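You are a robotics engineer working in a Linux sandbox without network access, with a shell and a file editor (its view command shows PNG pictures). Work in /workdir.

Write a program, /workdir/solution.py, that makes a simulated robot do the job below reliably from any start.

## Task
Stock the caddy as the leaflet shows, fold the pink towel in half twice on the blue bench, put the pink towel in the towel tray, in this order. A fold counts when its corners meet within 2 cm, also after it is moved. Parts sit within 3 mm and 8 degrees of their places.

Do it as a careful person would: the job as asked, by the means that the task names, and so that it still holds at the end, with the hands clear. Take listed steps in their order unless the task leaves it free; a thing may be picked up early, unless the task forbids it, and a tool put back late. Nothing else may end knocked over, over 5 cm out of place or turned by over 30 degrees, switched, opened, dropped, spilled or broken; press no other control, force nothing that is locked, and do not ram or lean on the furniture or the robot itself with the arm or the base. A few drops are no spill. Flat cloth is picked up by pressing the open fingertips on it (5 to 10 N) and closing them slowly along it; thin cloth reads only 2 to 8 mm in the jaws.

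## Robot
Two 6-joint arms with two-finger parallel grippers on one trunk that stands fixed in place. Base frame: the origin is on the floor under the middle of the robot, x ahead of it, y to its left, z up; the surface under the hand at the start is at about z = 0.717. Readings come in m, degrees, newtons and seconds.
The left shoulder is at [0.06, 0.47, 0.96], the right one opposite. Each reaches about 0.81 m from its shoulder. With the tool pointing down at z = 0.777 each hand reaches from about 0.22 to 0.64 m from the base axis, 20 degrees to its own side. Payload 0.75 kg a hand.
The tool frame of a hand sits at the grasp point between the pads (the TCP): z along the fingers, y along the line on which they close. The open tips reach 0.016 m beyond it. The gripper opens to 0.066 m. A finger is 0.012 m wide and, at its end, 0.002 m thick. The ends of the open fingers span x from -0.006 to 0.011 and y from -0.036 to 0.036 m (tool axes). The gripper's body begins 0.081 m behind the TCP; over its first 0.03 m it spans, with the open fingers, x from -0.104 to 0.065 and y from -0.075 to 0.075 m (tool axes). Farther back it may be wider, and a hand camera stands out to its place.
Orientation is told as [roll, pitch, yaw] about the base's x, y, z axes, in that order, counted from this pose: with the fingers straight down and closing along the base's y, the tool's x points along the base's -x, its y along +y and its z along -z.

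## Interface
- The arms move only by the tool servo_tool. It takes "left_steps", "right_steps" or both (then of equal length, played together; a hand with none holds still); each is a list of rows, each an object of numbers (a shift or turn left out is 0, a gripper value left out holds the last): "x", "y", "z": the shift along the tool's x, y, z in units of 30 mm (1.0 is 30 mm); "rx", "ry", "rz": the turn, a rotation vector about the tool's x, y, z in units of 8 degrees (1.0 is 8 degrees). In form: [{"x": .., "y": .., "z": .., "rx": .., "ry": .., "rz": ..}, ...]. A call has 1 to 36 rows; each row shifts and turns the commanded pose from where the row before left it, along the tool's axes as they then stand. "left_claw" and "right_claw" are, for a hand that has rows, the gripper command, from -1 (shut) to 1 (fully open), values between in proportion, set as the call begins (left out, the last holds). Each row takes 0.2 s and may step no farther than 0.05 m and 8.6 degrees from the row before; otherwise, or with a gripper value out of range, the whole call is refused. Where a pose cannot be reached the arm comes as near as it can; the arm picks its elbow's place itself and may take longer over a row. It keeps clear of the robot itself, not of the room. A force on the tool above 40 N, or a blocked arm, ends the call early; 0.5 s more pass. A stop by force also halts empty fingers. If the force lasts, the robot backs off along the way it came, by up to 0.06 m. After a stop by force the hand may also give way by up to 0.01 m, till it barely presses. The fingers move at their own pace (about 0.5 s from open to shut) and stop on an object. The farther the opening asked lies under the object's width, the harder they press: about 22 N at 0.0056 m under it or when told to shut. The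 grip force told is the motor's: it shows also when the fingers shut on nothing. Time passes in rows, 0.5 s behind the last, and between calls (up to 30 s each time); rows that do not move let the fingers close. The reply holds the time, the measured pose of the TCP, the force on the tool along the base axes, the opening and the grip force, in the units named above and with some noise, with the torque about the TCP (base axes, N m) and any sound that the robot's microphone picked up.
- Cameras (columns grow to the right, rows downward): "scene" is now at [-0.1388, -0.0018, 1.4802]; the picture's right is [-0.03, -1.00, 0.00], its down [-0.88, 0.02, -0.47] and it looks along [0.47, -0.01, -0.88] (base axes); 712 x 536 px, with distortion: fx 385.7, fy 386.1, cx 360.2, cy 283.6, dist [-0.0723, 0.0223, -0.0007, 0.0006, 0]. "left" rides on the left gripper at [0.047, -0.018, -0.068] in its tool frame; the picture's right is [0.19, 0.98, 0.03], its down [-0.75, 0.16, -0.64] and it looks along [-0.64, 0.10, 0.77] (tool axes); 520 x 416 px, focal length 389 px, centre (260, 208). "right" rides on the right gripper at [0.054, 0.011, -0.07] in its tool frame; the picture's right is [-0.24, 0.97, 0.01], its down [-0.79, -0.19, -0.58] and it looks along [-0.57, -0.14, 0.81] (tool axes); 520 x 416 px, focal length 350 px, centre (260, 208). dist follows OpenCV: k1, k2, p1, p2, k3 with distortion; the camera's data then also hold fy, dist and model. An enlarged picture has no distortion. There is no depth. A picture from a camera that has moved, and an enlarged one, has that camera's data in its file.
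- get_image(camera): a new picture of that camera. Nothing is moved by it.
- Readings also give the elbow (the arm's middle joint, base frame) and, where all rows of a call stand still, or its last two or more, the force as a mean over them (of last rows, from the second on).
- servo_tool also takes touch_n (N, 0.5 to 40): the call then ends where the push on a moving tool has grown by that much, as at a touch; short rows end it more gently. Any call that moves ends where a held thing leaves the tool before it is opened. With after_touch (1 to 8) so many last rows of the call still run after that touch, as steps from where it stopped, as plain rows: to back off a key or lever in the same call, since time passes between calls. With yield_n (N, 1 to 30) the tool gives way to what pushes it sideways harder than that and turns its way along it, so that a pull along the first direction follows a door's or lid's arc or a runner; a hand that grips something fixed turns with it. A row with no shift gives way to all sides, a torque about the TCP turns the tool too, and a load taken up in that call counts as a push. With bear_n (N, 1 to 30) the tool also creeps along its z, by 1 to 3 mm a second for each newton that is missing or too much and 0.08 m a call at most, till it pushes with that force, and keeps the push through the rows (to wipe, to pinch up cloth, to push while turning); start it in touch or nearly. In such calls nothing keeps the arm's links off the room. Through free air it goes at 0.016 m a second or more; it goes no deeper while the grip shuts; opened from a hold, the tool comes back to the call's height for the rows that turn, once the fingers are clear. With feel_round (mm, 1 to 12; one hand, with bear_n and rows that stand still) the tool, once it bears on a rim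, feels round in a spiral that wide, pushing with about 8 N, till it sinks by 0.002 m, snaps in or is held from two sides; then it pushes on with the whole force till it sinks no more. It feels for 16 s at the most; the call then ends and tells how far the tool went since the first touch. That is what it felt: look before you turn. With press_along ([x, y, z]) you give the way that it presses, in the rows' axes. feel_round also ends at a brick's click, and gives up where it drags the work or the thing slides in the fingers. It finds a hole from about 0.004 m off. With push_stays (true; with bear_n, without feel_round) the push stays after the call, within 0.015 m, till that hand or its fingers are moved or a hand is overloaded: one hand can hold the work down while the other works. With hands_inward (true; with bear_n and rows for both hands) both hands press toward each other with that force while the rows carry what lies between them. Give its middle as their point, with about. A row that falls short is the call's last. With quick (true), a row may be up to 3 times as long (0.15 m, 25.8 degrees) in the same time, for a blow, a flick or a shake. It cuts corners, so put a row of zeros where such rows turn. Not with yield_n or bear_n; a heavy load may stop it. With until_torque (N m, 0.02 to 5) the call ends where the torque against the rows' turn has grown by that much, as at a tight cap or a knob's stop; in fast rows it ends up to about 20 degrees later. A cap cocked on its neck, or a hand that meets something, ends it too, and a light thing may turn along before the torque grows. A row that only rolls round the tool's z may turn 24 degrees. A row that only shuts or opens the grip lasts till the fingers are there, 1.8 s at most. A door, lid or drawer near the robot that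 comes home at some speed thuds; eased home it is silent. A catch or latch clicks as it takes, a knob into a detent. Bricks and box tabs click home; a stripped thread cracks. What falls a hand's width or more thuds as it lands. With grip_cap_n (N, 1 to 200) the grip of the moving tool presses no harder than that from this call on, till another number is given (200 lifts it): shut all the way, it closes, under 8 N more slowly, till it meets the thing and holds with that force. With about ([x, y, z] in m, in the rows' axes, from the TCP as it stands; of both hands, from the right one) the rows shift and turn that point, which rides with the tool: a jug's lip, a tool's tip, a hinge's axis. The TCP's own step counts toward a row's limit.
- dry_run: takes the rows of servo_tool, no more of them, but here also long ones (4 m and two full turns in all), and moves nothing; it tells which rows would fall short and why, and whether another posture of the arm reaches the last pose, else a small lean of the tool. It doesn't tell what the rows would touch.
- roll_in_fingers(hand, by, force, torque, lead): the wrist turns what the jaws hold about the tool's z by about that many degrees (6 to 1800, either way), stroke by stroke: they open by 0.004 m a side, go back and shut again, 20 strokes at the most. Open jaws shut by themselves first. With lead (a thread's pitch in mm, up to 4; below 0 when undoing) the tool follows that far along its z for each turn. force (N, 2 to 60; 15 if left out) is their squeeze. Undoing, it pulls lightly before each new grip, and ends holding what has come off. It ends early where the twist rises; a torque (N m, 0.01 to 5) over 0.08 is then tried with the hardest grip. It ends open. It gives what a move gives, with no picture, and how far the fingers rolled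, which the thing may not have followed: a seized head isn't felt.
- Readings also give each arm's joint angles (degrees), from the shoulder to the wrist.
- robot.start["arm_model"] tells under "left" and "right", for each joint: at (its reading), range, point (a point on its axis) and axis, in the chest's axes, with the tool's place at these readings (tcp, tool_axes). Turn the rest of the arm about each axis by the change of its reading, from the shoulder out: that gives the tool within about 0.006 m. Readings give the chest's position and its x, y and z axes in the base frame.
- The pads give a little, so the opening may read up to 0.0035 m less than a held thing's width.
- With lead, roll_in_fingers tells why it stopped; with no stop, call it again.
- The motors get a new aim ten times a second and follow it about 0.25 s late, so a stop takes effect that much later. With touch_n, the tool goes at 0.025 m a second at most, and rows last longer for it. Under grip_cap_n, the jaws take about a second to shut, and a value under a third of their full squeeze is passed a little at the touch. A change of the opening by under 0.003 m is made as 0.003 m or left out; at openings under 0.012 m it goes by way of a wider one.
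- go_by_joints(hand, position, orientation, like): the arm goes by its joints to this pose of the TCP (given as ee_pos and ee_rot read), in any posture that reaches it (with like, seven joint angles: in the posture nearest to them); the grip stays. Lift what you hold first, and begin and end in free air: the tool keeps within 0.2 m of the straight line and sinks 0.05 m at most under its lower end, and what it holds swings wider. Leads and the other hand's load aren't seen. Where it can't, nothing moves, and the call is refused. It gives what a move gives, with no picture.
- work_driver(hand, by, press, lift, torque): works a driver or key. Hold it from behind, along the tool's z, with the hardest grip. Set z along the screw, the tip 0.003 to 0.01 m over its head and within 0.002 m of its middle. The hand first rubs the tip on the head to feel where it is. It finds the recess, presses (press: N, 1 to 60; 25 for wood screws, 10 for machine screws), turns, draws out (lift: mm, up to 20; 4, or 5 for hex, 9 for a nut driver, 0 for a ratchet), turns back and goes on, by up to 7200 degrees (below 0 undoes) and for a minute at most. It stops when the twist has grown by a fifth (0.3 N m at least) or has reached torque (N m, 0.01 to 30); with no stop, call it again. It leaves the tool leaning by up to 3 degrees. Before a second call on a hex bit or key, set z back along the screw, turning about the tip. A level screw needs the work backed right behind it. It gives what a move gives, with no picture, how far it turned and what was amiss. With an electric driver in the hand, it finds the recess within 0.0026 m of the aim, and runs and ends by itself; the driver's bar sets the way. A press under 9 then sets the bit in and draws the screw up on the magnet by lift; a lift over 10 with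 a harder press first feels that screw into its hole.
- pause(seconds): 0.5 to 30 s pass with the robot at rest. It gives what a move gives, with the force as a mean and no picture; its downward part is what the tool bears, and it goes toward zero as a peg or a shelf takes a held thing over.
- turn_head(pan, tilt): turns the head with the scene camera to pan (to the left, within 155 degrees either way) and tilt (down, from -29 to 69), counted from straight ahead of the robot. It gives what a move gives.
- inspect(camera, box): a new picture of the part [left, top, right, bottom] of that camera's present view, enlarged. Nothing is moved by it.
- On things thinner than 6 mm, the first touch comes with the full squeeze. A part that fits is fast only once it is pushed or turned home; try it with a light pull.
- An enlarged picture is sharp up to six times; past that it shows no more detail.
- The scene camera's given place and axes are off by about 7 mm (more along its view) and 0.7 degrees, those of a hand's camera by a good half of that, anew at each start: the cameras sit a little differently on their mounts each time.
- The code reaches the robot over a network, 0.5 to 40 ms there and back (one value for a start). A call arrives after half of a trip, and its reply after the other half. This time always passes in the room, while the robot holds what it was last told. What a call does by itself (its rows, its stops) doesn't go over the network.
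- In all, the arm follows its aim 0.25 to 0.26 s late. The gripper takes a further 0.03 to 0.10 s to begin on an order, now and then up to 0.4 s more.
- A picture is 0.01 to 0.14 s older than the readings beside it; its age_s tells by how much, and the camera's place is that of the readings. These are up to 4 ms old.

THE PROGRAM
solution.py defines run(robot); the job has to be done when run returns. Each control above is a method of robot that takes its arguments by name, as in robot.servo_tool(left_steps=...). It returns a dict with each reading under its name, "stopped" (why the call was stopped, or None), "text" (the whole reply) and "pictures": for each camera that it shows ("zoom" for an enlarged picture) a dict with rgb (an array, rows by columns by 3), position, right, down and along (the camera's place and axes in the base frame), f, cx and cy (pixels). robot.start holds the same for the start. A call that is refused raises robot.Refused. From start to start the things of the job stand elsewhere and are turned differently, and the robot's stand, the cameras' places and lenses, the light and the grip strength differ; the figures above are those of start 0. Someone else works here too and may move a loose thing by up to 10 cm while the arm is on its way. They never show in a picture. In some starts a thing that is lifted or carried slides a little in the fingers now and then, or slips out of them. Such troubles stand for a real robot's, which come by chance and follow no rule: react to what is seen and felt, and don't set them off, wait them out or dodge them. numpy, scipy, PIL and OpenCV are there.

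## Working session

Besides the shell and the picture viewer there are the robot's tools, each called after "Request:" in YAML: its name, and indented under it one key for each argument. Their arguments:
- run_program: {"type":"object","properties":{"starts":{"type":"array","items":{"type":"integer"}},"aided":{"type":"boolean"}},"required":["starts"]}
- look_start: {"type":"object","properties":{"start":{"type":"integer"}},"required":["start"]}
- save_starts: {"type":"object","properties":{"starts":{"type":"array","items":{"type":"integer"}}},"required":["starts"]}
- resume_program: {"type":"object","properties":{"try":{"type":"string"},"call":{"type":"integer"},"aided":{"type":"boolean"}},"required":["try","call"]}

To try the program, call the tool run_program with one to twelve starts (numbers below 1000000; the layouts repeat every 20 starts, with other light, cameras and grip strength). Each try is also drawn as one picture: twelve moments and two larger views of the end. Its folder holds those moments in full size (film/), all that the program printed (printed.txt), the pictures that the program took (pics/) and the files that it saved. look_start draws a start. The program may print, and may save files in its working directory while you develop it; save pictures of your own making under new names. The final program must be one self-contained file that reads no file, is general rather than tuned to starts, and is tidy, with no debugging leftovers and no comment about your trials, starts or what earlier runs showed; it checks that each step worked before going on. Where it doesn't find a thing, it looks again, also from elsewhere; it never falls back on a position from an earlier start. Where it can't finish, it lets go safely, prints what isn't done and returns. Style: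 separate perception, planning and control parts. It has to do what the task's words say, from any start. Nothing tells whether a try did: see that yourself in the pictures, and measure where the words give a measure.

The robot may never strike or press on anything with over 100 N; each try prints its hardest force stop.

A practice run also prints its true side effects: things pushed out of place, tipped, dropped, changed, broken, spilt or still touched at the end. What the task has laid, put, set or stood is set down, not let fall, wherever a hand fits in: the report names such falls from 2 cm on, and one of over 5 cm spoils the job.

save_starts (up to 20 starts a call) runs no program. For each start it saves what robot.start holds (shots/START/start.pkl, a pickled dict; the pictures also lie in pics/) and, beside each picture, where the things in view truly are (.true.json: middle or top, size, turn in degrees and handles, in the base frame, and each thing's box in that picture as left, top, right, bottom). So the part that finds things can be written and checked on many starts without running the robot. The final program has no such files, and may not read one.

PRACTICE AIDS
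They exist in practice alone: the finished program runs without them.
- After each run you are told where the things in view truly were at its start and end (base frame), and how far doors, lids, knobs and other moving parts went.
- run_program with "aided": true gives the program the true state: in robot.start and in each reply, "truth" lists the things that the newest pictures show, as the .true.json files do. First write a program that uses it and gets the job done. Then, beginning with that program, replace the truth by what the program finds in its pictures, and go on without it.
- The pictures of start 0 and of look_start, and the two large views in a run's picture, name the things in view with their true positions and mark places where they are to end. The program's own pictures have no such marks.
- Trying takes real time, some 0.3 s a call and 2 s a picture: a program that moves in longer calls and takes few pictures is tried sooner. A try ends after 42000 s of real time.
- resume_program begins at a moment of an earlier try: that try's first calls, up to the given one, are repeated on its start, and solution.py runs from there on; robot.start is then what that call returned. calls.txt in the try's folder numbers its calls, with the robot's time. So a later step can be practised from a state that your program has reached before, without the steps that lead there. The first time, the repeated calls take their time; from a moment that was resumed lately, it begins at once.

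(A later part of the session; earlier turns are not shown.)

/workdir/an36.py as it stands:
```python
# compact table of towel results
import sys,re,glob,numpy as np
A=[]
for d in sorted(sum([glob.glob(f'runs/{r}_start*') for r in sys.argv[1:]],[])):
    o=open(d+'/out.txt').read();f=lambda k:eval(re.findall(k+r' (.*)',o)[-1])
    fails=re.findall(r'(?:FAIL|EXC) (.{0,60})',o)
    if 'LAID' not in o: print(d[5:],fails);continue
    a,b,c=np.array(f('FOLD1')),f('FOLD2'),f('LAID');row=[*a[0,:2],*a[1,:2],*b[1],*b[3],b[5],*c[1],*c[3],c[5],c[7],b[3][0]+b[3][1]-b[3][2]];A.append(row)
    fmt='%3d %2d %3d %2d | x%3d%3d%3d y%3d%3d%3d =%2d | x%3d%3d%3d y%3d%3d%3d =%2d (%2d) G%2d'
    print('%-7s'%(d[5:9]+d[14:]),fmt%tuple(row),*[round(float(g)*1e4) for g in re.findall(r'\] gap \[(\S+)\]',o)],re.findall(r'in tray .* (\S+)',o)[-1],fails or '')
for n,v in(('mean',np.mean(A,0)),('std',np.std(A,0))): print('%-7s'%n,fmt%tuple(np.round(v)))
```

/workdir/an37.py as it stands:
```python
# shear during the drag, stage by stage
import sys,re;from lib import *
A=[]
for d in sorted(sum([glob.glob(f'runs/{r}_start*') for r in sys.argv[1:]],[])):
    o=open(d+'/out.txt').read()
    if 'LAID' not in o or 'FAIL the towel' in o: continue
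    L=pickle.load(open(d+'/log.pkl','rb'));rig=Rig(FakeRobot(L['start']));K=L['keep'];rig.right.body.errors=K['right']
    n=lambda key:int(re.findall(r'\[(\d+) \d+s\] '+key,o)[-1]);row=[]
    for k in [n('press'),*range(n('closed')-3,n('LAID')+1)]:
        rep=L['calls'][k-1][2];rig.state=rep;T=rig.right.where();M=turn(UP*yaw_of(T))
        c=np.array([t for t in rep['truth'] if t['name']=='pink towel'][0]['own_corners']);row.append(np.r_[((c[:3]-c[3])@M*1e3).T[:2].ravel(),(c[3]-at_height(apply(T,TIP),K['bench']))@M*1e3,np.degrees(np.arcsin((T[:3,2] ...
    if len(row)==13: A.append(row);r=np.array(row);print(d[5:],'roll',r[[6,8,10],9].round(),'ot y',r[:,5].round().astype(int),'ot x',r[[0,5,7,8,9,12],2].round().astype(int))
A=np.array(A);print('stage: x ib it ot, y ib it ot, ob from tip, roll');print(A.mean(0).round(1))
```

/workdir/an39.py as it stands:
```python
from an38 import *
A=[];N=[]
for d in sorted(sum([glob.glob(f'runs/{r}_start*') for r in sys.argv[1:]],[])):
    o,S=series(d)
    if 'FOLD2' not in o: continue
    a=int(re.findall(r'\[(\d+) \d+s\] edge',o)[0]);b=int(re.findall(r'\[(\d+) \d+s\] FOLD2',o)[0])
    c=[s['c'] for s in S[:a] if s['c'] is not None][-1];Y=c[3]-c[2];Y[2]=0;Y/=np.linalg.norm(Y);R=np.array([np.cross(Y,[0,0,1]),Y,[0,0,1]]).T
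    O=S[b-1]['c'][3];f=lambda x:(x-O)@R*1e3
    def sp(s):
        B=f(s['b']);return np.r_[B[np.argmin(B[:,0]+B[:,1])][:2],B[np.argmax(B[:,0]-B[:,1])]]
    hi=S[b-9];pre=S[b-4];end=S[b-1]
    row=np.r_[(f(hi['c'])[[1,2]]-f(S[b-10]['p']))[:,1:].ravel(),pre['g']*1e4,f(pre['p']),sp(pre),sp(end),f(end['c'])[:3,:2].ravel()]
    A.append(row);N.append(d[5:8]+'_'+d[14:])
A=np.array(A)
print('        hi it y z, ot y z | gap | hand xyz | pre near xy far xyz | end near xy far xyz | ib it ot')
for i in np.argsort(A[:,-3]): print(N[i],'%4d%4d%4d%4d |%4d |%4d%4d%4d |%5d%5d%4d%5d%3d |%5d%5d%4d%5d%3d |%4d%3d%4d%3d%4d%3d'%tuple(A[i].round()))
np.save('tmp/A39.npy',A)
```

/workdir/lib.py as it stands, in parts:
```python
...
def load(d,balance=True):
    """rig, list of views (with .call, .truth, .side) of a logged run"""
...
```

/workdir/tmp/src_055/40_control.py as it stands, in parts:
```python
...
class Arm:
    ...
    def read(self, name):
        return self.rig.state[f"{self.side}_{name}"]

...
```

Request:
run_program:
  starts: [80,81,62,83,84,65,67,68,91,76,97,78]
  aided: true

```text
start 80: the program ran to its end; ended at 265 s after 151 calls; force stops 0; side effects: none; picture: runs/056_start80/film.png
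truly, at the start (base frame, m): mouthwash beaker middle [0.434, 0.26, 0.76], turned -88.0 degrees; polish tub middle [0.4, 0.427, 0.746], turned 99.0 degrees; brushing timer middle [0.434, 0.386, 0.76], turned 143.0 degrees; microbrush tube middle [0.345, 0.469, 0.757], turned -87.0 degrees; mixing pot middle [0.302, 0.408, 0.743], turned -8.0 degrees; mixing pot middle [0.276, 0.317, 0.743], turned 96.0 degrees; varnish bottle middle [0.354, 0.378, 0.755], turned -130.0 degrees; varnish bottle middle [0.366, 0.258, 0.755], turned -88.0 degrees; floss dispenser middle [0.32, 0.334, 0.748], turned 26.0 degrees; pink towel middle [0.467, 0.018, 0.72], its own corners [[0.307, 0.171, 0.72], [0.315, -0.131, 0.721], [0.619, -0.129, 0.72], [0.611, 0.174, 0.72]], 100% lying open; blue bench top [0.592, 0.018, 0.717], turned -88.0 degrees; towel tray top [0.433, -0.288, 0.721], turned -81.0 degrees; hygiene set-up board middle [0.435, 0.347, 0.721], turned -88.0 degrees; hygiene caddy middle [0.541, 0.351, 0.737], turned -88.0 degrees; towel tray middle [0.433, -0.288, 0.728], turned -81.0 degrees
truly, at the end (base frame, m): mouthwash beaker middle [0.434, 0.26, 0.76], turned -88.0 degrees; polish tub middle [0.4, 0.427, 0.746], turned 99.0 degrees; brushing timer middle [0.434, 0.386, 0.76], turned 143.0 degrees; microbrush tube middle [0.345, 0.469, 0.757], turned -87.0 degrees; mixing pot middle [0.302, 0.408, 0.743], turned -8.0 degrees; mixing pot middle [0.276, 0.317, 0.743], turned 96.0 degrees; varnish bottle middle [0.354, 0.378, 0.755], turned -130.0 degrees; varnish bottle middle [0.366, 0.258, 0.755], turned -88.0 degrees; floss dispenser middle [0.32, 0.334, 0.748], turned 26.0 degrees; pink towel middle [0.434, -0.289, 0.734], its own corners [[0.492, -0.206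, 0.73], [0.491, -0.203, 0.735], [0.498, -0.219, 0.742], [0.494, -0.212, 0.724]], 27% lying open; blue bench top [0.592, 0.018, 0.717], turned -88.0 degrees; towel tray top [0.433, -0.288, 0.721], turned -81.0 degrees; towel tray middle [0.433, -0.288, 0.728], turned -81.0 degrees; hygiene set-up board middle [0.435, 0.347, 0.721], turned -88.0 degrees; hygiene caddy middle [0.541, 0.351, 0.737], turned -88.0 degrees

start 81: the program ran to its end; ended at 264 s after 153 calls; force stops 0; side effects: none; picture: runs/056_start81/film.png
truly, at the start (base frame, m): mouthwash beaker middle [0.411, 0.231, 0.757], turned -82.0 degrees; polish tub middle [0.383, 0.372, 0.742], turned -34.0 degrees; brushing timer middle [0.416, 0.326, 0.756], turned 135.0 degrees; microbrush tube middle [0.313, 0.392, 0.753], turned -116.0 degrees; mixing pot middle [0.254, 0.403, 0.739], turned 116.0 degrees; mixing pot middle [0.288, 0.23, 0.739], turned -44.0 degrees; varnish bottle middle [0.352, 0.331, 0.751], turned -75.0 degrees; varnish bottle middle [0.301, 0.285, 0.751], turned -130.0 degrees; pink towel middle [0.471, -0.013, 0.716], its own corners [[0.296, 0.123, 0.717], [0.335, -0.177, 0.718], [0.637, -0.144, 0.717], [0.598, 0.157, 0.717]], 100% lying open; blue bench top [0.595, -0.001, 0.714], turned -82.0 degrees; towel tray top [0.499, -0.364, 0.718], turned -90.0 degrees; hygiene caddy middle [0.522, 0.328, 0.733], turned -82.0 degrees; hygiene set-up board middle [0.405, 0.311, 0.717], turned -82.0 degrees
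truly, at the end (base frame, m): mouthwash beaker middle [0.411, 0.231, 0.757], turned -82.0 degrees; polish tub middle [0.383, 0.372, 0.742], turned -34.0 degrees; brushing timer middle [0.416, 0.326, 0.756], turned 135.0 degrees; microbrush tube middle [0.313, 0.392, 0.753], turned -116.0 degrees; mixing pot middle [0.254, 0.403, 0.739], turned 116.0 degrees; mixing pot middle [0.288, 0.23, 0.739], turned -44.0 degrees; varnish bottle middle [0.352, 0.331, 0.751], turned -75.0 degrees; varnish bottle middle [0.301, 0.285, 0.751], turned -130.0 degrees; pink towel middle [0.502, -0.365, 0.731], its own corners [[0.574, -0.292, 0.726], [0.576, -0.291, 0.732], [0.58, -0.308, 0.74], [0.568, -0.297, 0.721]], 28% lying open; blue bench top [0.595, -0.001, 0.714], turned -82.0 degrees; towel tray top [0.499, -0.364, 0.718], turned -90.0 degrees; towel tray middle [0.499, -0.364, 0.724], turned -90.0 degrees; hygiene set-up board middle [0.405, 0.311, 0.717], turned -82.0 degrees; hygiene caddy middle [0.522, 0.328, 0.733], turned -82.0 degrees

start 62: the program ran to its end; ended at 293 s after 166 calls; force stops 0; side effects: none; picture: runs/056_start62/film.png
truly, at the start (base frame, m): mouthwash beaker middle [0.462, 0.17, 0.756], turned -81.0 degrees; polish tub middle [0.42, 0.311, 0.741], turned -125.0 degrees; brushing timer middle [0.359, 0.335, 0.755], turned -26.0 degrees; microbrush tube middle [0.331, 0.2, 0.752], turned 96.0 degrees; mixing pot middle [0.278, 0.26, 0.738], turned 50.0 degrees; mixing pot middle [0.325, 0.125, 0.738], turned -14.0 degrees; varnish bottle middle [0.403, 0.24, 0.75], turned 178.0 degrees; varnish bottle middle [0.442, 0.253, 0.75], turned -169.0 degrees; floss dispenser middle [0.273, 0.335, 0.743], turned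 2.0 degrees; pink towel middle [0.527, -0.074, 0.714], its own corners [[0.349, 0.058, 0.714], [0.394, -0.241, 0.715], [0.694, -0.202, 0.714], [0.65, 0.097, 0.714]], 100% lying open; blue bench top [0.651, -0.06, 0.712], turned -81.0 degrees; towel tray top [0.549, -0.36, 0.716], turned -98.0 degrees; hygiene set-up board middle [0.455, 0.248, 0.716], turned -81.0 degrees; hygiene caddy middle [0.573, 0.267, 0.732], turned -81.0 degrees; towel tray middle [0.549, -0.36, 0.722], turned -98.0 degrees
truly, at the end (base frame, m): mouthwash beaker middle [0.462, 0.17, 0.756], turned -81.0 degrees; polish tub middle [0.42, 0.311, 0.741], turned -125.0 degrees; brushing timer middle [0.359, 0.335, 0.755], turned -26.0 degrees; microbrush tube middle [0.331, 0.2, 0.752], turned 96.0 degrees; mixing pot middle [0.278, 0.26, 0.738], turned 50.0 degrees; mixing pot middle [0.325, 0.125, 0.738], turned -14.0 degrees; varnish bottle middle [0.403, 0.24, 0.75], turned 178.0 degrees; varnish bottle middle [0.442, 0.253, 0.75], turned -169.0 degrees; floss dispenser middle [0.273, 0.335, 0.743], turned 2.0 degrees; pink towel middle [0.55, -0.369, 0.727], its own corners [[0.614, -0.293, 0.724], [0.609, -0.289, 0.73], [0.613, -0.302, 0.736], [0.611, -0.299, 0.718]], 26% lying open; blue bench top [0.651, -0.06, 0.712], turned -81.0 degrees; towel tray top [0.55, -0.369, 0.716], turned -84.0 degrees; towel tray middle [0.55, -0.369, 0.722], turned -84.0 degrees; hygiene set-up board middle [0.455, 0.248, 0.716], turned -81.0 degrees

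start 83: the program ran to its end; ended at 257 s after 150 calls; force stops 0; side effects: none; picture: runs/056_start83/film.png
truly, at the start (base frame, m): mouthwash beaker middle [0.449, 0.209, 0.762], turned -92.0 degrees; polish tub middle [0.454, 0.369, 0.746], turned -102.0 degrees; brushing timer middle [0.441, 0.284, 0.761], turned -85.0 degrees; microbrush tube middle [0.308, 0.36, 0.758], turned -91.0 degrees; mixing pot middle [0.312, 0.407, 0.743], turned 78.0 degrees; mixing pot middle [0.326, 0.269, 0.743], turned -132.0 degrees; varnish bottle middle [0.36, 0.401, 0.756], turned 126.0 degrees; varnish bottle middle [0.383, 0.212, 0.756], turned -92.0 degrees; floss dispenser middle [0.35, 0.339, 0.748], turned 95.0 degrees; pink towel middle [0.464, -0.04, 0.719], its own corners [[0.316, 0.125, 0.719], [0.301, -0.177, 0.72], [0.603, -0.199, 0.719], [0.619, 0.104, 0.719]], 100% lying open; blue bench top [0.588, -0.05, 0.716], turned -92.0 degrees; towel tray top [0.455, -0.35, 0.72], turned -104.0 degrees; hygiene set-up board middle [0.458, 0.29, 0.72], turned -92.0 degrees; hygiene caddy middle [0.563, 0.286, 0.737], turned -92.0 degrees
truly, at the end (base frame, m): mouthwash beaker middle [0.449, 0.209, 0.762], turned -92.0 degrees; polish tub middle [0.454, 0.369, 0.746], turned -102.0 degrees; brushing timer middle [0.441, 0.284, 0.761], turned -85.0 degrees; microbrush tube middle [0.308, 0.36, 0.758], turned -91.0 degrees; mixing pot middle [0.312, 0.407, 0.743], turned 78.0 degrees; mixing pot middle [0.326, 0.269, 0.743], turned -132.0 degrees; varnish bottle middle [0.36, 0.401, 0.756], turned 126.0 degrees; varnish bottle middle [0.383, 0.212, 0.756], turned -92.0 degrees; floss dispenser middle [0.35, 0.339, 0.748], turned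 95.0 degrees; pink towel middle [0.46, -0.345, 0.733], its own corners [[0.544, -0.289, 0.729], [0.545, -0.286, 0.735], [0.547, -0.306, 0.744], [0.542, -0.295, 0.723]], 28% lying open; blue bench top [0.588, -0.05, 0.716], turned -92.0 degrees; towel tray top [0.455, -0.35, 0.72], turned -104.0 degrees; towel tray middle [0.455, -0.35, 0.727], turned -104.0 degrees; hygiene set-up board middle [0.458, 0.29, 0.72], turned -92.0 degrees; caddy leaflet middle [0.765, -0.152, 0.849], turned -83.0 degrees

start 84: the program ran to its end; ended at 259 s after 152 calls; force stops 0; side effects: none; picture: runs/056_start84/film.png
truly, at the start (base frame, m): mouthwash beaker middle [0.441, 0.184, 0.765], turned -96.0 degrees; polish tub middle [0.46, 0.371, 0.75], turned 46.0 degrees; brushing timer middle [0.395, 0.36, 0.764], turned 150.0 degrees; microbrush tube middle [0.34, 0.351, 0.761], turned 172.0 degrees; mixing pot middle [0.355, 0.394, 0.747], turned -106.0 degrees; mixing pot middle [0.326, 0.201, 0.747], turned -118.0 degrees; varnish bottle middle [0.388, 0.286, 0.759], turned -133.0 degrees; varnish bottle middle [0.374, 0.19, 0.759], turned -96.0 degrees; floss dispenser middle [0.452, 0.304, 0.752], turned 127.0 degrees; pink towel middle [0.442, -0.06, 0.724], its own corners [[0.303, 0.113, 0.724], [0.272, -0.188, 0.725], [0.573, -0.226, 0.724], [0.605, 0.075, 0.724]], 100% lying open; blue bench top [0.566, -0.077, 0.721], turned -96.0 degrees; towel tray top [0.444, -0.396, 0.725], turned -92.0 degrees; hygiene set-up board middle [0.454, 0.271, 0.725], turned -96.0 degrees; hygiene caddy middle [0.559, 0.26, 0.741], turned -96.0 degrees; towel tray middle [0.444, -0.396, 0.731], turned -92.0 degrees; caddy leaflet middle [0.74, -0.134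, 0.849], turned -103.0 degrees
truly, at the end (base frame, m): mouthwash beaker middle [0.441, 0.184, 0.765], turned -96.0 degrees; polish tub middle [0.46, 0.371, 0.75], turned 46.0 degrees; brushing timer middle [0.395, 0.36, 0.764], turned 150.0 degrees; microbrush tube middle [0.34, 0.351, 0.761], turned 172.0 degrees; mixing pot middle [0.355, 0.394, 0.747], turned -106.0 degrees; mixing pot middle [0.326, 0.201, 0.747], turned -118.0 degrees; varnish bottle middle [0.388, 0.286, 0.759], turned -133.0 degrees; varnish bottle middle [0.374, 0.19, 0.759], turned -96.0 degrees; pink towel middle [0.447, -0.389, 0.737], its own corners [[0.518, -0.32, 0.734], [0.52, -0.323, 0.739], [0.522, -0.336, 0.746], [0.515, -0.327, 0.728]], 26% lying open; blue bench top [0.566, -0.077, 0.721], turned -96.0 degrees; towel tray top [0.444, -0.396, 0.725], turned -92.0 degrees; towel tray middle [0.444, -0.396, 0.731], turned -92.0 degrees; hygiene set-up board middle [0.454, 0.271, 0.725], turned -96.0 degrees

start 65: the program ran to its end; ended at 262 s after 156 calls; force stops 0; side effects: none; picture: runs/056_start65/film.png
truly, at the start (base frame, m): mouthwash beaker middle [0.453, 0.24, 0.76], turned -85.0 degrees; polish tub middle [0.418, 0.412, 0.745], turned -119.0 degrees; brushing timer middle [0.437, 0.32, 0.759], turned 80.0 degrees; microbrush tube middle [0.391, 0.357, 0.756], turned -25.0 degrees; mixing pot middle [0.288, 0.381, 0.742], turned -98.0 degrees; mixing pot middle [0.297, 0.254, 0.742], turned -36.0 degrees; varnish bottle middle [0.339, 0.348, 0.754], turned -135.0 degrees; varnish bottle middle [0.38, 0.234, 0.754], turned -85.0 degrees; floss dispenser middle [0.309, 0.32, 0.747], turned 110.0 degrees; pink towel middle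 [0.499, -0.012, 0.717], its own corners [[0.331, 0.134, 0.717], [0.353, -0.168, 0.718], [0.656, -0.152, 0.717], [0.635, 0.15, 0.717]], 100% lying open; blue bench top [0.623, -0.007, 0.714], turned -85.0 degrees; towel tray top [0.6, -0.324, 0.718], turned -119.0 degrees; hygiene set-up board middle [0.452, 0.316, 0.719], turned -85.0 degrees; hygiene caddy middle [0.566, 0.325, 0.735], turned -85.0 degrees
truly, at the end (base frame, m): mouthwash beaker middle [0.453, 0.24, 0.76], turned -85.0 degrees; polish tub middle [0.418, 0.412, 0.745], turned -119.0 degrees; brushing timer middle [0.437, 0.32, 0.759], turned 80.0 degrees; microbrush tube middle [0.391, 0.357, 0.756], turned -25.0 degrees; mixing pot middle [0.288, 0.381, 0.742], turned -98.0 degrees; mixing pot middle [0.297, 0.254, 0.742], turned -36.0 degrees; varnish bottle middle [0.339, 0.348, 0.754], turned -135.0 degrees; varnish bottle middle [0.38, 0.234, 0.754], turned -85.0 degrees; floss dispenser middle [0.309, 0.32, 0.747], turned 110.0 degrees; pink towel middle [0.598, -0.312, 0.73], its own corners [[0.603, -0.213, 0.727], [0.605, -0.219, 0.733], [0.611, -0.222, 0.738], [0.6, -0.213, 0.721]], 26% lying open; blue bench top [0.623, -0.007, 0.714], turned -85.0 degrees; towel tray top [0.6, -0.324, 0.718], turned -119.0 degrees; towel tray middle [0.6, -0.324, 0.724], turned -119.0 degrees; hygiene set-up board middle [0.452, 0.316, 0.719], turned -85.0 degrees; hygiene caddy middle [0.566, 0.325, 0.735], turned -85.0 degrees

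start 67: the program ran to its end; ended at 261 s after 154 calls; force stops 0; side effects: none; picture: runs/056_start67/film.png
truly, at the start (base frame, m): mouthwash beaker middle [0.442, 0.254, 0.77], turned -86.0 degrees; polish tub middle [0.337, 0.395, 0.754], turned -143.0 degrees; brushing timer middle [0.446, 0.329, 0.768], turned 151.0 degrees; microbrush tube middle [0.442, 0.458, 0.765], turned 55.0 degrees; mixing pot middle [0.274, 0.42, 0.751], turned 132.0 degrees; mixing pot middle [0.291, 0.243, 0.751], turned 178.0 degrees; varnish bottle middle [0.342, 0.342, 0.763], turned -178.0 degrees; varnish bottle middle [0.372, 0.249, 0.763], turned -86.0 degrees; floss dispenser middle [0.409, 0.392, 0.756], turned -143.0 degrees; pink towel middle [0.484, 0.011, 0.727], its own corners [[0.319, 0.158, 0.727], [0.337, -0.144, 0.728], [0.64, -0.132, 0.727], [0.622, 0.17, 0.727]], 100% lying open; blue bench top [0.608, 0.014, 0.724], turned -86.0 degrees; towel tray top [0.557, -0.295, 0.728], turned -66.0 degrees; hygiene caddy middle [0.552, 0.346, 0.745], turned -86.0 degrees; hygiene set-up board middle [0.442, 0.339, 0.728], turned -86.0 degrees; caddy leaflet middle [0.778, 0.094, 0.848], turned -88.0 degrees
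truly, at the end (base frame, m): mouthwash beaker middle [0.442, 0.254, 0.77], turned -86.0 degrees; polish tub middle [0.337, 0.395, 0.754], turned -143.0 degrees; brushing timer middle [0.446, 0.329, 0.768], turned 151.0 degrees; microbrush tube middle [0.442, 0.458, 0.765], turned 55.0 degrees; mixing pot middle [0.274, 0.42, 0.751], turned 132.0 degrees; mixing pot middle [0.291, 0.243, 0.751], turned 178.0 degrees; varnish bottle middle [0.342, 0.342, 0.763], turned -178.0 degrees; varnish bottle middle [0.372, 0.249, 0.763], turned -86.0 degrees; floss dispenser middle [0.409, 0.392, 0.756], turned -143.0 degrees; pink towel middle [0.555, -0.288, 0.741], its own corners [[0.598, -0.198, 0.737], [0.603, -0.203, 0.743], [0.611, -0.21, 0.747], [0.599, -0.203, 0.731]], 26% lying open; blue bench top [0.608, 0.014, 0.724], turned -86.0 degrees; towel tray top [0.557, -0.295, 0.728], turned -66.0 degrees; towel tray middle [0.557, -0.295, 0.734], turned -66.0 degrees; hygiene set-up board middle [0.442, 0.339, 0.728], turned -86.0 degrees; hygiene caddy middle [0.552, 0.346, 0.745], turned -86.0 degrees

start 68: the program ran to its end; ended at 255 s after 149 calls; force stops 0; side effects: none; picture: runs/056_start68/film.png
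truly, at the start (base frame, m): mouthwash beaker middle [0.414, 0.343, 0.756], turned -89.0 degrees; polish tub middle [0.393, 0.483, 0.74], turned -176.0 degrees; brushing timer middle [0.433, 0.423, 0.755], turned 143.0 degrees; microbrush tube middle [0.342, 0.536, 0.752], turned -31.0 degrees; mixing pot middle [0.425, 0.545, 0.737], turned 36.0 degrees; mixing pot middle [0.304, 0.323, 0.737], turned -127.0 degrees; varnish bottle middle [0.317, 0.452, 0.75], turned -98.0 degrees; varnish bottle middle [0.348, 0.342, 0.75], turned -89.0 degrees; floss dispenser middle [0.268, 0.403, 0.743], turned -108.0 degrees; pink towel middle [0.444, 0.097, 0.713], its own corners [[0.286, 0.253, 0.713], [0.289, -0.05, 0.714], [0.593, -0.052, 0.713], [0.589, 0.251, 0.713]], 100% lying open; blue bench top [0.568, 0.095, 0.71], turned -89.0 degrees; towel tray top [0.557, -0.224, 0.714], turned -74.0 degrees; hygiene set-up board middle [0.417, 0.427, 0.714], turned -89.0 degrees; hygiene caddy middle [0.521, 0.429, 0.731], turned -89.0 degrees; towel tray middle [0.557, -0.224, 0.721], turned -74.0 degrees
truly, at the end (base frame, m): mouthwash beaker middle [0.414, 0.343, 0.756], turned -89.0 degrees; polish tub middle [0.393, 0.483, 0.74], turned -176.0 degrees; brushing timer middle [0.433, 0.423, 0.755], turned 143.0 degrees; microbrush tube middle [0.342, 0.536, 0.752], turned -31.0 degrees; mixing pot middle [0.425, 0.545, 0.737], turned 36.0 degrees; mixing pot middle [0.304, 0.323, 0.737], turned -127.0 degrees; varnish bottle middle [0.317, 0.452, 0.75], turned -98.0 degrees; varnish bottle middle [0.348, 0.342, 0.75], turned -89.0 degrees; floss dispenser middle [0.268, 0.403, 0.743], turned -108.0 degrees; pink towel middle [0.556, -0.219, 0.728], its own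 corners [[0.603, -0.13, 0.724], [0.602, -0.134, 0.73], [0.613, -0.145, 0.736], [0.606, -0.133, 0.717]], 26% lying open; blue bench top [0.568, 0.095, 0.71], turned -89.0 degrees; towel tray top [0.557, -0.224, 0.714], turned -74.0 degrees; towel tray middle [0.557, -0.224, 0.721], turned -74.0 degrees; hygiene set-up board middle [0.417, 0.427, 0.714], turned -89.0 degrees; hygiene caddy middle [0.521, 0.429, 0.731], turned -89.0 degrees

start 91: the program ran to its end; ended at 268 s after 156 calls; force stops 0; side effects: none; picture: runs/056_start91/film.png
truly, at the start (base frame, m): mouthwash beaker middle [0.489, 0.267, 0.756], turned -99.0 degrees; polish tub middle [0.53, 0.44, 0.741], turned 136.0 degrees; brushing timer middle [0.468, 0.371, 0.755], turned -67.0 degrees; microbrush tube middle [0.477, 0.468, 0.752], turned 24.0 degrees; mixing pot middle [0.383, 0.471, 0.738], turned -112.0 degrees; mixing pot middle [0.363, 0.281, 0.738], turned -83.0 degrees; varnish bottle middle [0.423, 0.375, 0.75], turned -24.0 degrees; varnish bottle middle [0.424, 0.277, 0.75], turned -99.0 degrees; floss dispenser middle [0.375, 0.384, 0.743], turned -85.0 degrees; pink towel middle [0.477, 0.019, 0.714], its own corners [[0.348, 0.198, 0.714], [0.3, -0.1, 0.716], [0.599, -0.154, 0.714], [0.647, 0.145, 0.714]], 100% lying open; blue bench top [0.599, -0.005, 0.712], turned -99.0 degrees; towel tray top [0.449, -0.337, 0.716], turned -100.0 degrees; hygiene set-up board middle [0.506, 0.348, 0.716], turned -99.0 degrees; hygiene caddy middle [0.61, 0.332, 0.732], turned -99.0 degrees; towel tray middle [0.449, -0.337, 0.722], turned -100.0 degrees
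truly, at the end (base frame, m): mouthwash beaker middle [0.489, 0.267, 0.756], turned -99.0 degrees; polish tub middle [0.53, 0.44, 0.741], turned 136.0 degrees; brushing timer middle [0.468, 0.371, 0.755], turned -67.0 degrees; microbrush tube middle [0.477, 0.468, 0.752], turned 24.0 degrees; mixing pot middle [0.383, 0.471, 0.738], turned -112.0 degrees; mixing pot middle [0.363, 0.281, 0.738], turned -83.0 degrees; varnish bottle middle [0.423, 0.375, 0.75], turned -24.0 degrees; varnish bottle middle [0.424, 0.277, 0.75], turned -99.0 degrees; floss dispenser middle [0.375, 0.384, 0.743], turned -85.0 degrees; pink towel middle [0.449, -0.331, 0.729], its own corners [[0.523, -0.267, 0.724], [0.53, -0.27, 0.729], [0.532, -0.283, 0.739], [0.525, -0.272, 0.718]], 26% lying open; blue bench top [0.599, -0.005, 0.712], turned -99.0 degrees; towel tray top [0.449, -0.337, 0.716], turned -100.0 degrees; towel tray middle [0.449, -0.337, 0.722], turned -100.0 degrees; hygiene set-up board middle [0.506, 0.348, 0.716], turned -99.0 degrees

start 76: the program ran to its end; ended at 264 s after 156 calls; force stops 0; side effects: none; picture: runs/056_start76/film.png
truly, at the start (base frame, m): mouthwash beaker middle [0.447, 0.243, 0.767], turned -92.0 degrees; polish tub middle [0.456, 0.429, 0.751], turned -87.0 degrees; brushing timer middle [0.401, 0.336, 0.765], turned 27.0 degrees; microbrush tube middle [0.4, 0.417, 0.762], turned -144.0 degrees; mixing pot middle [0.308, 0.429, 0.748], turned 29.0 degrees; mixing pot middle [0.318, 0.263, 0.748], turned -139.0 degrees; varnish bottle middle [0.354, 0.423, 0.76], turned -133.0 degrees; varnish bottle middle [0.356, 0.37, 0.76], turned 160.0 degrees; floss dispenser middle [0.303, 0.337, 0.753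], turned 98.0 degrees; pink towel middle [0.463, -0.003, 0.725], its own corners [[0.314, 0.162, 0.725], [0.299, -0.14, 0.726], [0.602, -0.161, 0.725], [0.617, 0.141, 0.725]], 100% lying open; blue bench top [0.587, -0.013, 0.722], turned -92.0 degrees; towel tray top [0.434, -0.321, 0.726], turned -132.0 degrees; hygiene set-up board middle [0.456, 0.328, 0.726], turned -92.0 degrees; hygiene caddy middle [0.575, 0.323, 0.742], turned -92.0 degrees; towel tray middle [0.434, -0.321, 0.732], turned -132.0 degrees
truly, at the end (base frame, m): mouthwash beaker middle [0.447, 0.243, 0.767], turned -92.0 degrees; polish tub middle [0.456, 0.429, 0.751], turned -87.0 degrees; brushing timer middle [0.401, 0.336, 0.765], turned 27.0 degrees; microbrush tube middle [0.4, 0.417, 0.762], turned -144.0 degrees; mixing pot middle [0.308, 0.429, 0.748], turned 29.0 degrees; mixing pot middle [0.318, 0.263, 0.748], turned -139.0 degrees; varnish bottle middle [0.354, 0.423, 0.76], turned -133.0 degrees; varnish bottle middle [0.356, 0.37, 0.76], turned 160.0 degrees; floss dispenser middle [0.303, 0.337, 0.753], turned 98.0 degrees; pink towel middle [0.433, -0.32, 0.739], its own corners [[0.425, -0.221, 0.734], [0.423, -0.223, 0.74], [0.437, -0.229, 0.746], [0.431, -0.224, 0.729]], 25% lying open; blue bench top [0.587, -0.013, 0.722], turned -92.0 degrees; towel tray top [0.434, -0.321, 0.726], turned -132.0 degrees; towel tray middle [0.434, -0.321, 0.732], turned -132.0 degrees; hygiene set-up board middle [0.456, 0.328, 0.726], turned -92.0 degrees; hygiene caddy middle [0.575, 0.323, 0.742], turned -92.0 degrees; caddy leaflet middle [0.743, -0.106, 0.862], turned -93.0 degrees

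start 97: the program ran to its end; ended at 264 s after 150 calls; force stops 0; side effects: none; picture: runs/056_start97/film.png
truly, at the start (base frame, m): mouthwash beaker middle [0.453, 0.275, 0.764], turned -91.0 degrees; polish tub middle [0.443, 0.45, 0.749], turned -71.0 degrees; brushing timer middle [0.453, 0.394, 0.763], turned -136.0 degrees; microbrush tube middle [0.331, 0.306, 0.76], turned 155.0 degrees; mixing pot middle [0.299, 0.429, 0.746], turned 151.0 degrees; mixing pot middle [0.314, 0.346, 0.746], turned -38.0 degrees; varnish bottle middle [0.381, 0.392, 0.758], turned 13.0 degrees; varnish bottle middle [0.434, 0.356, 0.758], turned 16.0 degrees; floss dispenser middle [0.318, 0.395, 0.751], turned 21.0 degrees; pink towel middle [0.474, 0.029, 0.723], its own corners [[0.322, 0.189, 0.723], [0.315, -0.113, 0.725], [0.618, -0.126, 0.723], [0.625, 0.177, 0.723]], 100% lying open; blue bench top [0.599, 0.022, 0.72], turned -91.0 degrees; hygiene set-up board middle [0.459, 0.359, 0.724], turned -91.0 degrees; hygiene caddy middle [0.564, 0.357, 0.74], turned -91.0 degrees
truly, at the end (base frame, m): mouthwash beaker middle [0.453, 0.275, 0.764], turned -91.0 degrees; polish tub middle [0.443, 0.45, 0.749], turned -71.0 degrees; brushing timer middle [0.453, 0.394, 0.763], turned -136.0 degrees; microbrush tube middle [0.331, 0.306, 0.76], turned 155.0 degrees; mixing pot middle [0.299, 0.429, 0.746], turned 151.0 degrees; mixing pot middle [0.314, 0.346, 0.746], turned -38.0 degrees; varnish bottle middle [0.381, 0.392, 0.758], turned 13.0 degrees; varnish bottle middle [0.434, 0.356, 0.758], turned 16.0 degrees; floss dispenser middle [0.318, 0.395, 0.751], turned 21.0 degrees; pink towel middle [0.516, -0.292, 0.738],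 its own corners [[0.606, -0.242, 0.733], [0.604, -0.246, 0.74], [0.607, -0.259, 0.746], [0.603, -0.244, 0.727]], 27% lying open; blue bench top [0.599, 0.022, 0.72], turned -91.0 degrees; towel tray top [0.511, -0.298, 0.724], turned -105.0 degrees; towel tray middle [0.511, -0.298, 0.73], turned -105.0 degrees; hygiene set-up board middle [0.459, 0.359, 0.724], turned -91.0 degrees; hygiene caddy middle [0.564, 0.357, 0.74], turned -91.0 degrees; caddy leaflet middle [0.786, -0.072, 0.854], turned -96.0 degrees

start 78: the program ran to its end; ended at 269 s after 152 calls; force stops 0; side effects: none; picture: runs/056_start78/film.png
truly, at the start (base frame, m): mouthwash beaker middle [0.498, 0.259, 0.757], turned -96.0 degrees; polish tub middle [0.508, 0.4, 0.743], turned 95.0 degrees; brushing timer middle [0.521, 0.332, 0.756], turned 154.0 degrees; microbrush tube middle [0.403, 0.347, 0.754], turned 105.0 degrees; mixing pot middle [0.38, 0.434, 0.74], turned 142.0 degrees; mixing pot middle [0.34, 0.307, 0.74], turned 101.0 degrees; varnish bottle middle [0.456, 0.41, 0.752], turned 54.0 degrees; varnish bottle middle [0.423, 0.268, 0.752], turned -96.0 degrees; floss dispenser middle [0.345, 0.367, 0.745], turned 125.0 degrees; pink towel middle [0.496, 0.004, 0.718], its own corners [[0.359, 0.179, 0.718], [0.323, -0.122, 0.719], [0.624, -0.163, 0.718], [0.66, 0.137, 0.718]], 100% lying open; blue bench top [0.619, -0.014, 0.715], turned -96.0 degrees; towel tray top [0.465, -0.328, 0.72], turned -84.0 degrees; hygiene set-up board middle [0.511, 0.335, 0.719], turned -96.0 degrees; hygiene caddy middle [0.628, 0.322, 0.735], turned -96.0 degrees
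truly, at the end (base frame, m): mouthwash beaker middle [0.498, 0.259, 0.757], turned -96.0 degrees; polish tub middle [0.508, 0.4, 0.743], turned 95.0 degrees; brushing timer middle [0.521, 0.332, 0.756], turned 154.0 degrees; microbrush tube middle [0.403, 0.347, 0.754], turned 105.0 degrees; mixing pot middle [0.38, 0.434, 0.74], turned 142.0 degrees; mixing pot middle [0.34, 0.307, 0.74], turned 101.0 degrees; varnish bottle middle [0.456, 0.41, 0.752], turned 54.0 degrees; varnish bottle middle [0.423, 0.268, 0.752], turned -96.0 degrees; floss dispenser middle [0.345, 0.367, 0.745], turned 125.0 degrees; pink towel middle [0.461, -0.335, 0.732], its own corners [[0.525, -0.259, 0.728], [0.52, -0.255, 0.733], [0.525, -0.267, 0.74], [0.525, -0.262, 0.722]], 26% lying open; blue bench top [0.619, -0.014, 0.715], turned -96.0 degrees; towel tray top [0.465, -0.328, 0.72], turned -84.0 degrees; towel tray middle [0.465, -0.328, 0.726], turned -84.0 degrees; hygiene set-up board middle [0.511, 0.335, 0.719], turned -96.0 degrees
```

```bash
cd /workdir && python3 an36.py 056; python3 an39.py 056
```

```text
056_62    2 13   1  9 | x  2 -7 -2 y 11 12 -8 =20 | x  4 -1  2 y  6 10 -3 =14 (18) G31 66 123 -35 
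056_65   -3 11   2 17 | x -3-10-11 y  9  6  2 =12 | x  1 -3 -2 y -3 -7-14 =14 (22) G13 125 92 -24 
056_67   -1 11   0 13 | x  0  0  0 y 10  1 -7 =17 | x  1  4  8 y  5 -2-11 =18 (21) G18 73 89 -22 
056_68   -5 11   0 11 | x -5 -2  2 y 10  9 -3 =14 | x -3 -4  5 y  3  0-13 =18 (24) G22 66 103 -37 
056_76   -2 13  -1 11 | x -3 -8 -2 y 13 15 -4 =20 | x -2 -5  0 y  6  7 -8 =15 (19) G32 60 86 -24 
056_78   -1 13  -1 16 | x -1 -8 -3 y 11 14  1 =16 | x  0 -4  0 y  3  7 -5 =13 (19) G24 66 91 -20 
056_80   -3 11  -2 14 | x -3 -7 -3 y 10 14 -3 =17 | x -1 -2  3 y  6  9 -8 =17 (20) G27 66 88 -29 
056_81    3 12   0 11 | x  5  4  6 y 10  7-10 =20 | x  6  8 12 y  5  6-11 =17 (25) G27 68 85 -24 
056_83   -2 14  -2 15 | x -1 -4  1 y 13 15 -2 =17 | x  0  1  8 y  6  9 -9 =20 (24) G30 58 84 -36 
056_84    0 14   5 18 | x  2  0  0 y 12  7 -3 =16 | x  3  5  7 y  7  4 -9 =16 (21) G22 117 84 -24 
056_91   -5 10   3 13 | x -3  2  0 y  9  4 -6 =16 | x -3  5  9 y  5  3-10 =18 (25) G19 66 88 -35 
056_97   -3 19  -1 17 | x -3 -4  2 y 15 12  5 =15 | x  2  1  8 y  3 -2-13 =17 (25) G22 59 91 -21 
mean     -2 13   0 14 | x -1 -4 -1 y 11 10 -3 =17 | x  1  0  5 y  4  4-10 =16 (22) G24
std       2  2   2  3 | x  3  4  4 y  2  4  4 = 2 | x  3  4  4 y  3  5  3 = 2 ( 2) G 5
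Traceback (most recent call last):
  File "/workdir/an39.py", line 12, in <module>
    row=np.r_[(f(hi['c'])[[1,2]]-f(S[b-10]['p']))[:,1:].ravel(),pre['g']*1e4,f(pre['p']),sp(pre),sp(end),f(end['c'])[:3,:2].ravel()]
                                                                ~~~~~~~~^~~~
TypeError: unsupported operand type(s) for *: 'NoneType' and 'float'
```

```bash
cd /workdir && cat > an41.py <<'E'
import sys,re;from lib import *
ims=[];D=[]
for d in sorted(glob.glob(f'runs/{sys.argv[1]}_start*')):
    o=open(d+'/out.txt').read();rig,V,_,L=load(d);V={v.call:v for v in V}
    looks=re.findall(r'\[(\d+) \d+s\] look \w+ \w+ (\[.*\]) (\S+)',o)
    f=lambda k:eval(re.findall(k+r' (.*)',o)[-1])
    D.append(dict(name=d[5:],R=[V[int(k)-1] for k,_,_ in looks],L=[V[int(k)] for k,_,_ in looks],far=np.array(eval(looks[0][1]))/1e3,yaw=float(looks[0][2]),off=L['keep']['off'],bench=L['keep']['bench'],fold=f('FOLD2'),laid=f('LAID')))
    ims.append(bgr(D[-1]['R'][1]))
pickle.dump(D,open('tmp/D%s.pkl'%sys.argv[1],'wb'))
ims=ims[:6]+[bgr(x['L'][1]) for x in D[:3]]
cv2.imwrite('tmp/m.png',np.vstack([np.hstack(ims[i:i+3]) for i in(0,3,6)]))
E
python3 an41.py 056
```

```text
(no output)
```

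View /workdir/tmp/m.png

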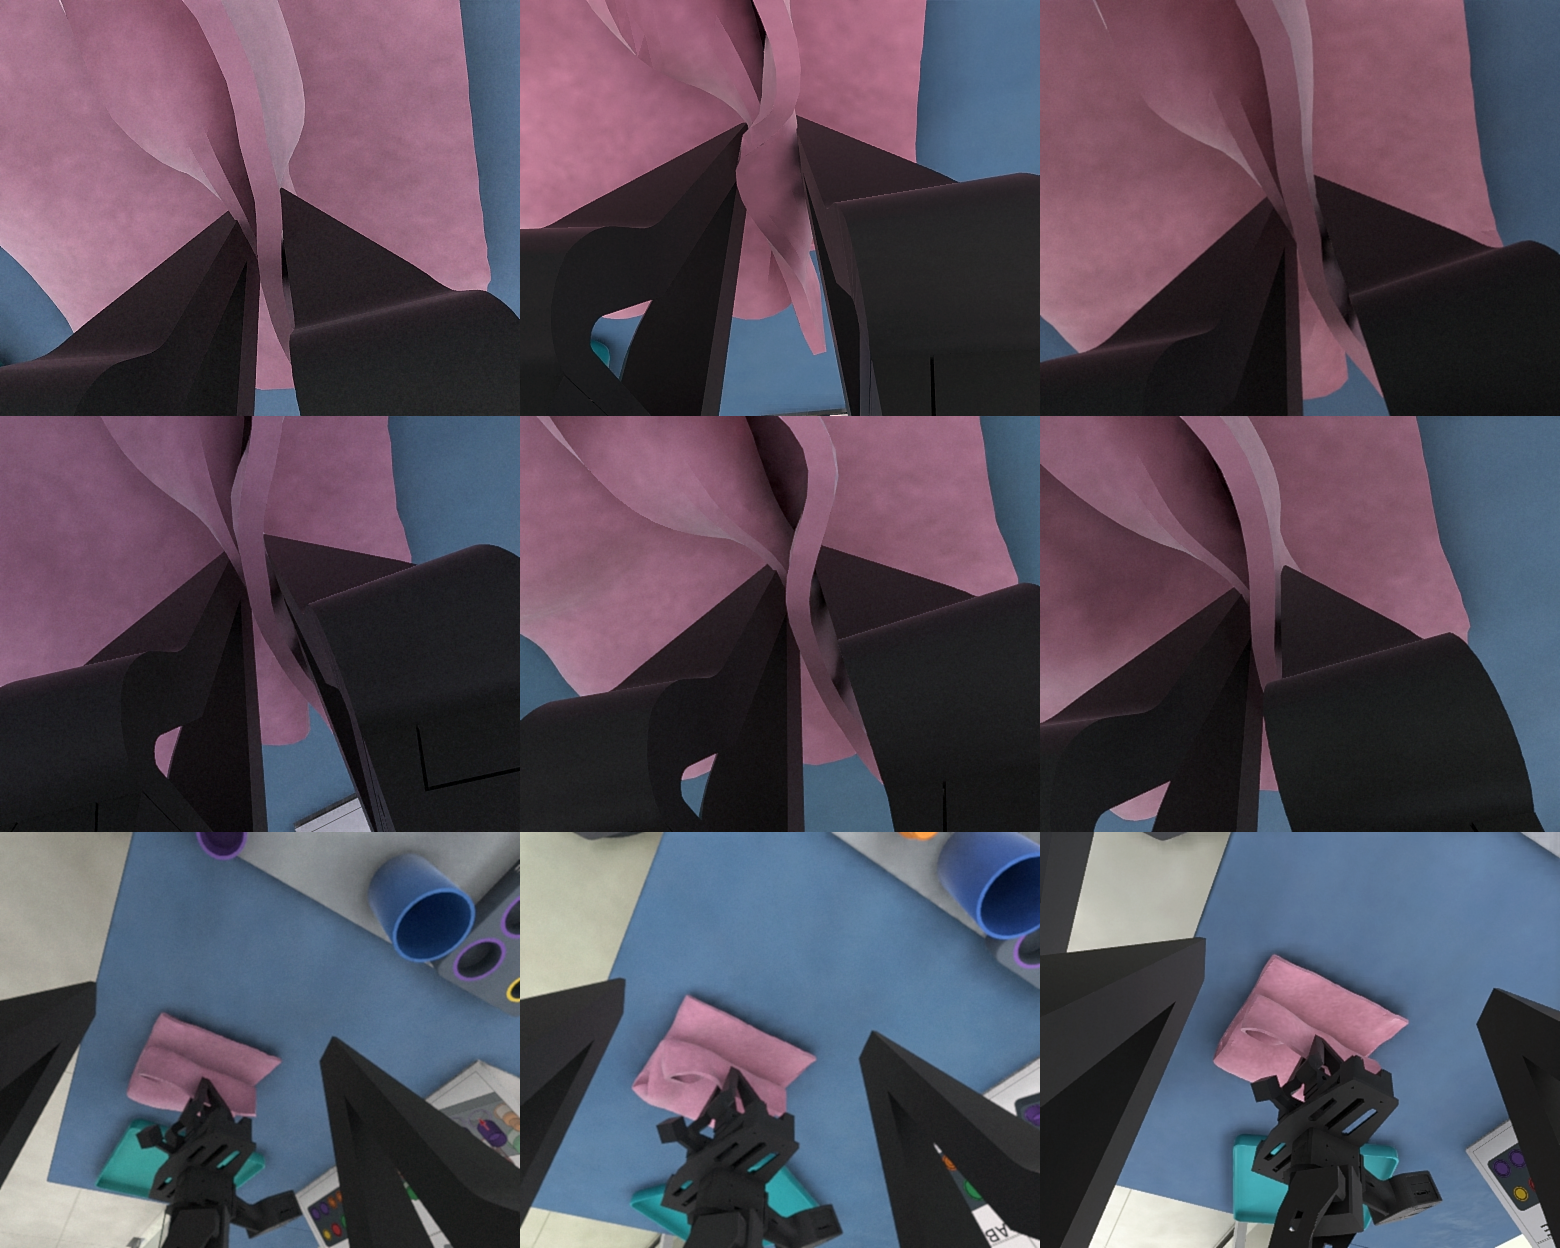

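```bash
cd /workdir && python3 an37.py 053 055 056 2>&1 | sed -E 's/ +/ /g'
```

```text
053_start40 roll [-22. -40. -40.] ot y [6 7 7 7 4 4 5 4 2 2 2 1 1] ot x [-4 -6 -6 0 -2 -1]
053_start42 roll [-40. -40. -40.] ot y [ -8 -8 -8 -8 -9 -9 -8 -8 -11 -11 -12 -11 -11] ot x [-2 0 -1 5 5 6]
053_start43 roll [-33. -40. -40.] ot y [ 0 -1 -1 -1 -2 -1 1 -1 -6 -4 -4 -8 -9] ot x [ 1 3 2 9 8 11]
053_start44 roll [-40. -39. -39.] ot y [ 2 2 2 1 1 -3 -3 -3 -6 -2 -3 -3 -3] ot x [-5 -6 -6 -1 -2 -2]
053_start45 roll [-23. -40. -40.] ot y [ 8 9 9 10 10 11 12 10 -4 -4 -6 -8 -9] ot x [-13 -13 -15 -3 -3 -1]
053_start47 roll [-23. -40. -40.] ot y [-1 -1 -1 0 -1 -1 -1 -1 -7 -5 -6 -6 -5] ot x [-1 1 0 6 7 7]
053_start48 roll [ -5. -22. -38.] ot y [11 12 11 11 11 11 11 11 -2 0 -1 -1 -3] ot x [-6 -7 -5 -2 0 1]
053_start49 roll [ 0. -22. -39.] ot y [ 1 2 1 2 3 4 4 5 -11 -6 -8 -9 -9] ot x [ -9 -9 -10 -5 -6 -5]
053_start56 roll [-22. -39. -40.] ot y [ 4 4 4 5 3 4 4 4 -8 -5 -6 -6 -5] ot x [1 2 2 2 3 5]
053_start59 roll [-17. -40. -40.] ot y [ 5 5 4 4 2 1 2 2 -3 -4 -5 -5 -5] ot x [0 1 2 8 9 9]
055_start60 roll [-22. -40. -40.] ot y [13 13 13 13 12 13 14 14 -1 4 3 -2 -3] ot x [-10 -10 -11 -5 -4 -3]
055_start61 roll [-33. -40. -39.] ot y [-3 -3 -3 -2 -3 -3 -1 -1 -9 -4 -5 -6 -7] ot x [-4 -4 -4 0 0 0]
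055_start63 roll [-34. -40. -40.] ot y [ 3 3 4 4 4 4 3 3 -6 -3 -4 -6 -6] ot x [ 0 -1 0 5 4 6]
055_start64 roll [-40. -40. -40.] ot y [ 9 9 9 7 8 8 10 10 2 9 8 8 8] ot x [-11 -12 -10 -6 -6 -7]
055_start66 roll [-39. -39. -40.] ot y [ 6 6 6 6 7 7 5 6 -7 -1 1 0 -1] ot x [-15 -14 -14 -7 -6 -6]
055_start70 roll [-22. -5. -27.] ot y [ 1 1 2 1 2 1 2 2 -4 -10 -11 -10 -11] ot x [-6 -6 -5 -4 0 2]
055_start71 roll [-16. -40. -40.] ot y [12 12 12 12 11 12 13 12 7 13 12 12 11] ot x [ 0 0 0 -1 0 0]
055_start72 roll [-38. -40. -40.] ot y [ 6 8 7 6 7 8 8 11 -1 2 0 -3 -2] ot x [-13 -13 -11 -7 -7 -5]
055_start73 roll [-40. -40. -40.] ot y [ 1 2 2 2 0 0 0 0 -11 -6 -8 -7 -6] ot x [-1 -1 -1 8 7 6]
055_start74 roll [-17. -38. -40.] ot y [ 8 8 7 6 4 6 6 7 -3 -3 -3 -3 -2] ot x [-10 -10 -9 -3 -2 -2]
055_start75 roll [-22. -40. -40.] ot y [ 2 2 2 3 3 1 3 3 -5 -4 -4 -8 -8] ot x [3 2 1 4 6 7]
055_start77 roll [-17. -27. -40.] ot y [10 10 11 11 10 11 11 11 0 6 7 6 5] ot x [-2 -3 -1 -2 -1 1]
056_start62 roll [-38. -40. -40.] ot y [-8 -8 -8 -8 -8 -8 -4 -4 0 -2 -1 -3 -3] ot x [-3 -2 -3 2 1 2]
056_start65 roll [-27. -40. -40.] ot y [ 1 1 2 2 3 3 2 2 -14 -14 -14 -13 -14] ot x [-10 -10 -10 -4 -1 -3]
056_start67 roll [-27. -39. -40.] ot y [ -7 -6 -7 -7 -6 -7 -6 -7 -17 -10 -10 -12 -11] ot x [0 0 0 8 9 8]
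056_start68 roll [ -6. -21. -38.] ot y [ -3 -3 -3 -2 -2 -3 -4 -4 -13 -13 -14 -13 -13] ot x [ 2 0 -1 2 4 6]
056_start76 roll [-27. -40. -40.] ot y [-3 -3 -4 -3 -3 -3 -4 -3 -8 -6 -6 -8 -8] ot x [-3 -3 -1 -1 1 0]
056_start78 roll [-22. -40. -40.] ot y [ 2 2 3 3 2 2 2 2 -3 0 -2 -2 -5] ot x [-3 -4 -2 -1 -2 -1]
056_start80 roll [-23. -40. -40.] ot y [-2 -2 -2 -2 -2 -2 -1 -1 -7 -4 -5 -8 -8] ot x [-3 -2 -2 0 1 3]
056_start81 roll [-34. -39. -39.] ot y [-12 -11 -11 -11 -10 -11 -9 -8 -12 -9 -10 -10 -11] ot x [ 6 6 8 10 11 12]
056_start83 roll [-34. -40. -40.] ot y [-3 -2 -2 -1 -1 -2 -1 -2 -8 -5 -6 -8 -9] ot x [1 1 1 7 5 8]
056_start84 roll [-39. -40. -39.] ot y [ -3 -3 -3 -3 -3 -4 -3 -3 -13 -6 -9 -9 -9] ot x [0 0 0 6 8 7]
056_start91 roll [-17. -39. -40.] ot y [ -7 -6 -6 -6 -6 -6 -3 -3 -6 -5 -6 -9 -10] ot x [0 0 1 6 7 9]
056_start97 roll [-11. -27. -40.] ot y [ 5 4 5 4 3 2 3 2 -12 -13 -13 -14 -13] ot x [1 1 1 8 6 8]
stage: x ib it ot, y ib it ot, ob from tip, roll
[[ 0.1 -2.4 -3.5 11.6 12.9 1.7 68.8 120.8 2.6 3.7]
 [ -0.1 -2.3 -3.3 11.7 12.9 1.9 68.4 111.6 2.5 3.5]
 [ 0. -2.3 -3.1 11.7 13. 1.9 67.8 102.2 2.5 3.4]
 [ -0.1 -2.4 -3. 11.8 13.1 2. 66.8 97.6 2.5 3.4]
 [ -0.2 -2.5 -3.7 11.9 13. 1.6 66.7 96.2 2.5 3.6]
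 [ 0.2 -2.2 -3.6 11.8 12.9 1.5 71.5 91.2 2.6 3.9]
 [ 0.2 -2.3 -3.4 12. 13.3 2.1 71.9 77.1 2.5 -25.5]
 [ 0.4 -1.9 -3.3 12. 13.3 2.1 71.7 72.8 2.5 -29. ]
 [ 0.3 -0.3 1.2 3.3 3.1 -6. 64. 73.2 21.1 -36.3]
 [ 0.8 0.1 1.7 5. 6.8 -3.6 67. 85.4 6.5 -38.8]
 [ 0.7 0. 1.1 5. 6.7 -4.3 66.5 92.8 6.5 -39.2]
 [ 0.8 0.1 2.2 5. 6.9 -5.3 66.2 102.1 6.5 -39.6]
 [ 0.8 0. 2.5 4.9 6.8 -5.6 66.8 108.1 6.5 -39.3]]
```

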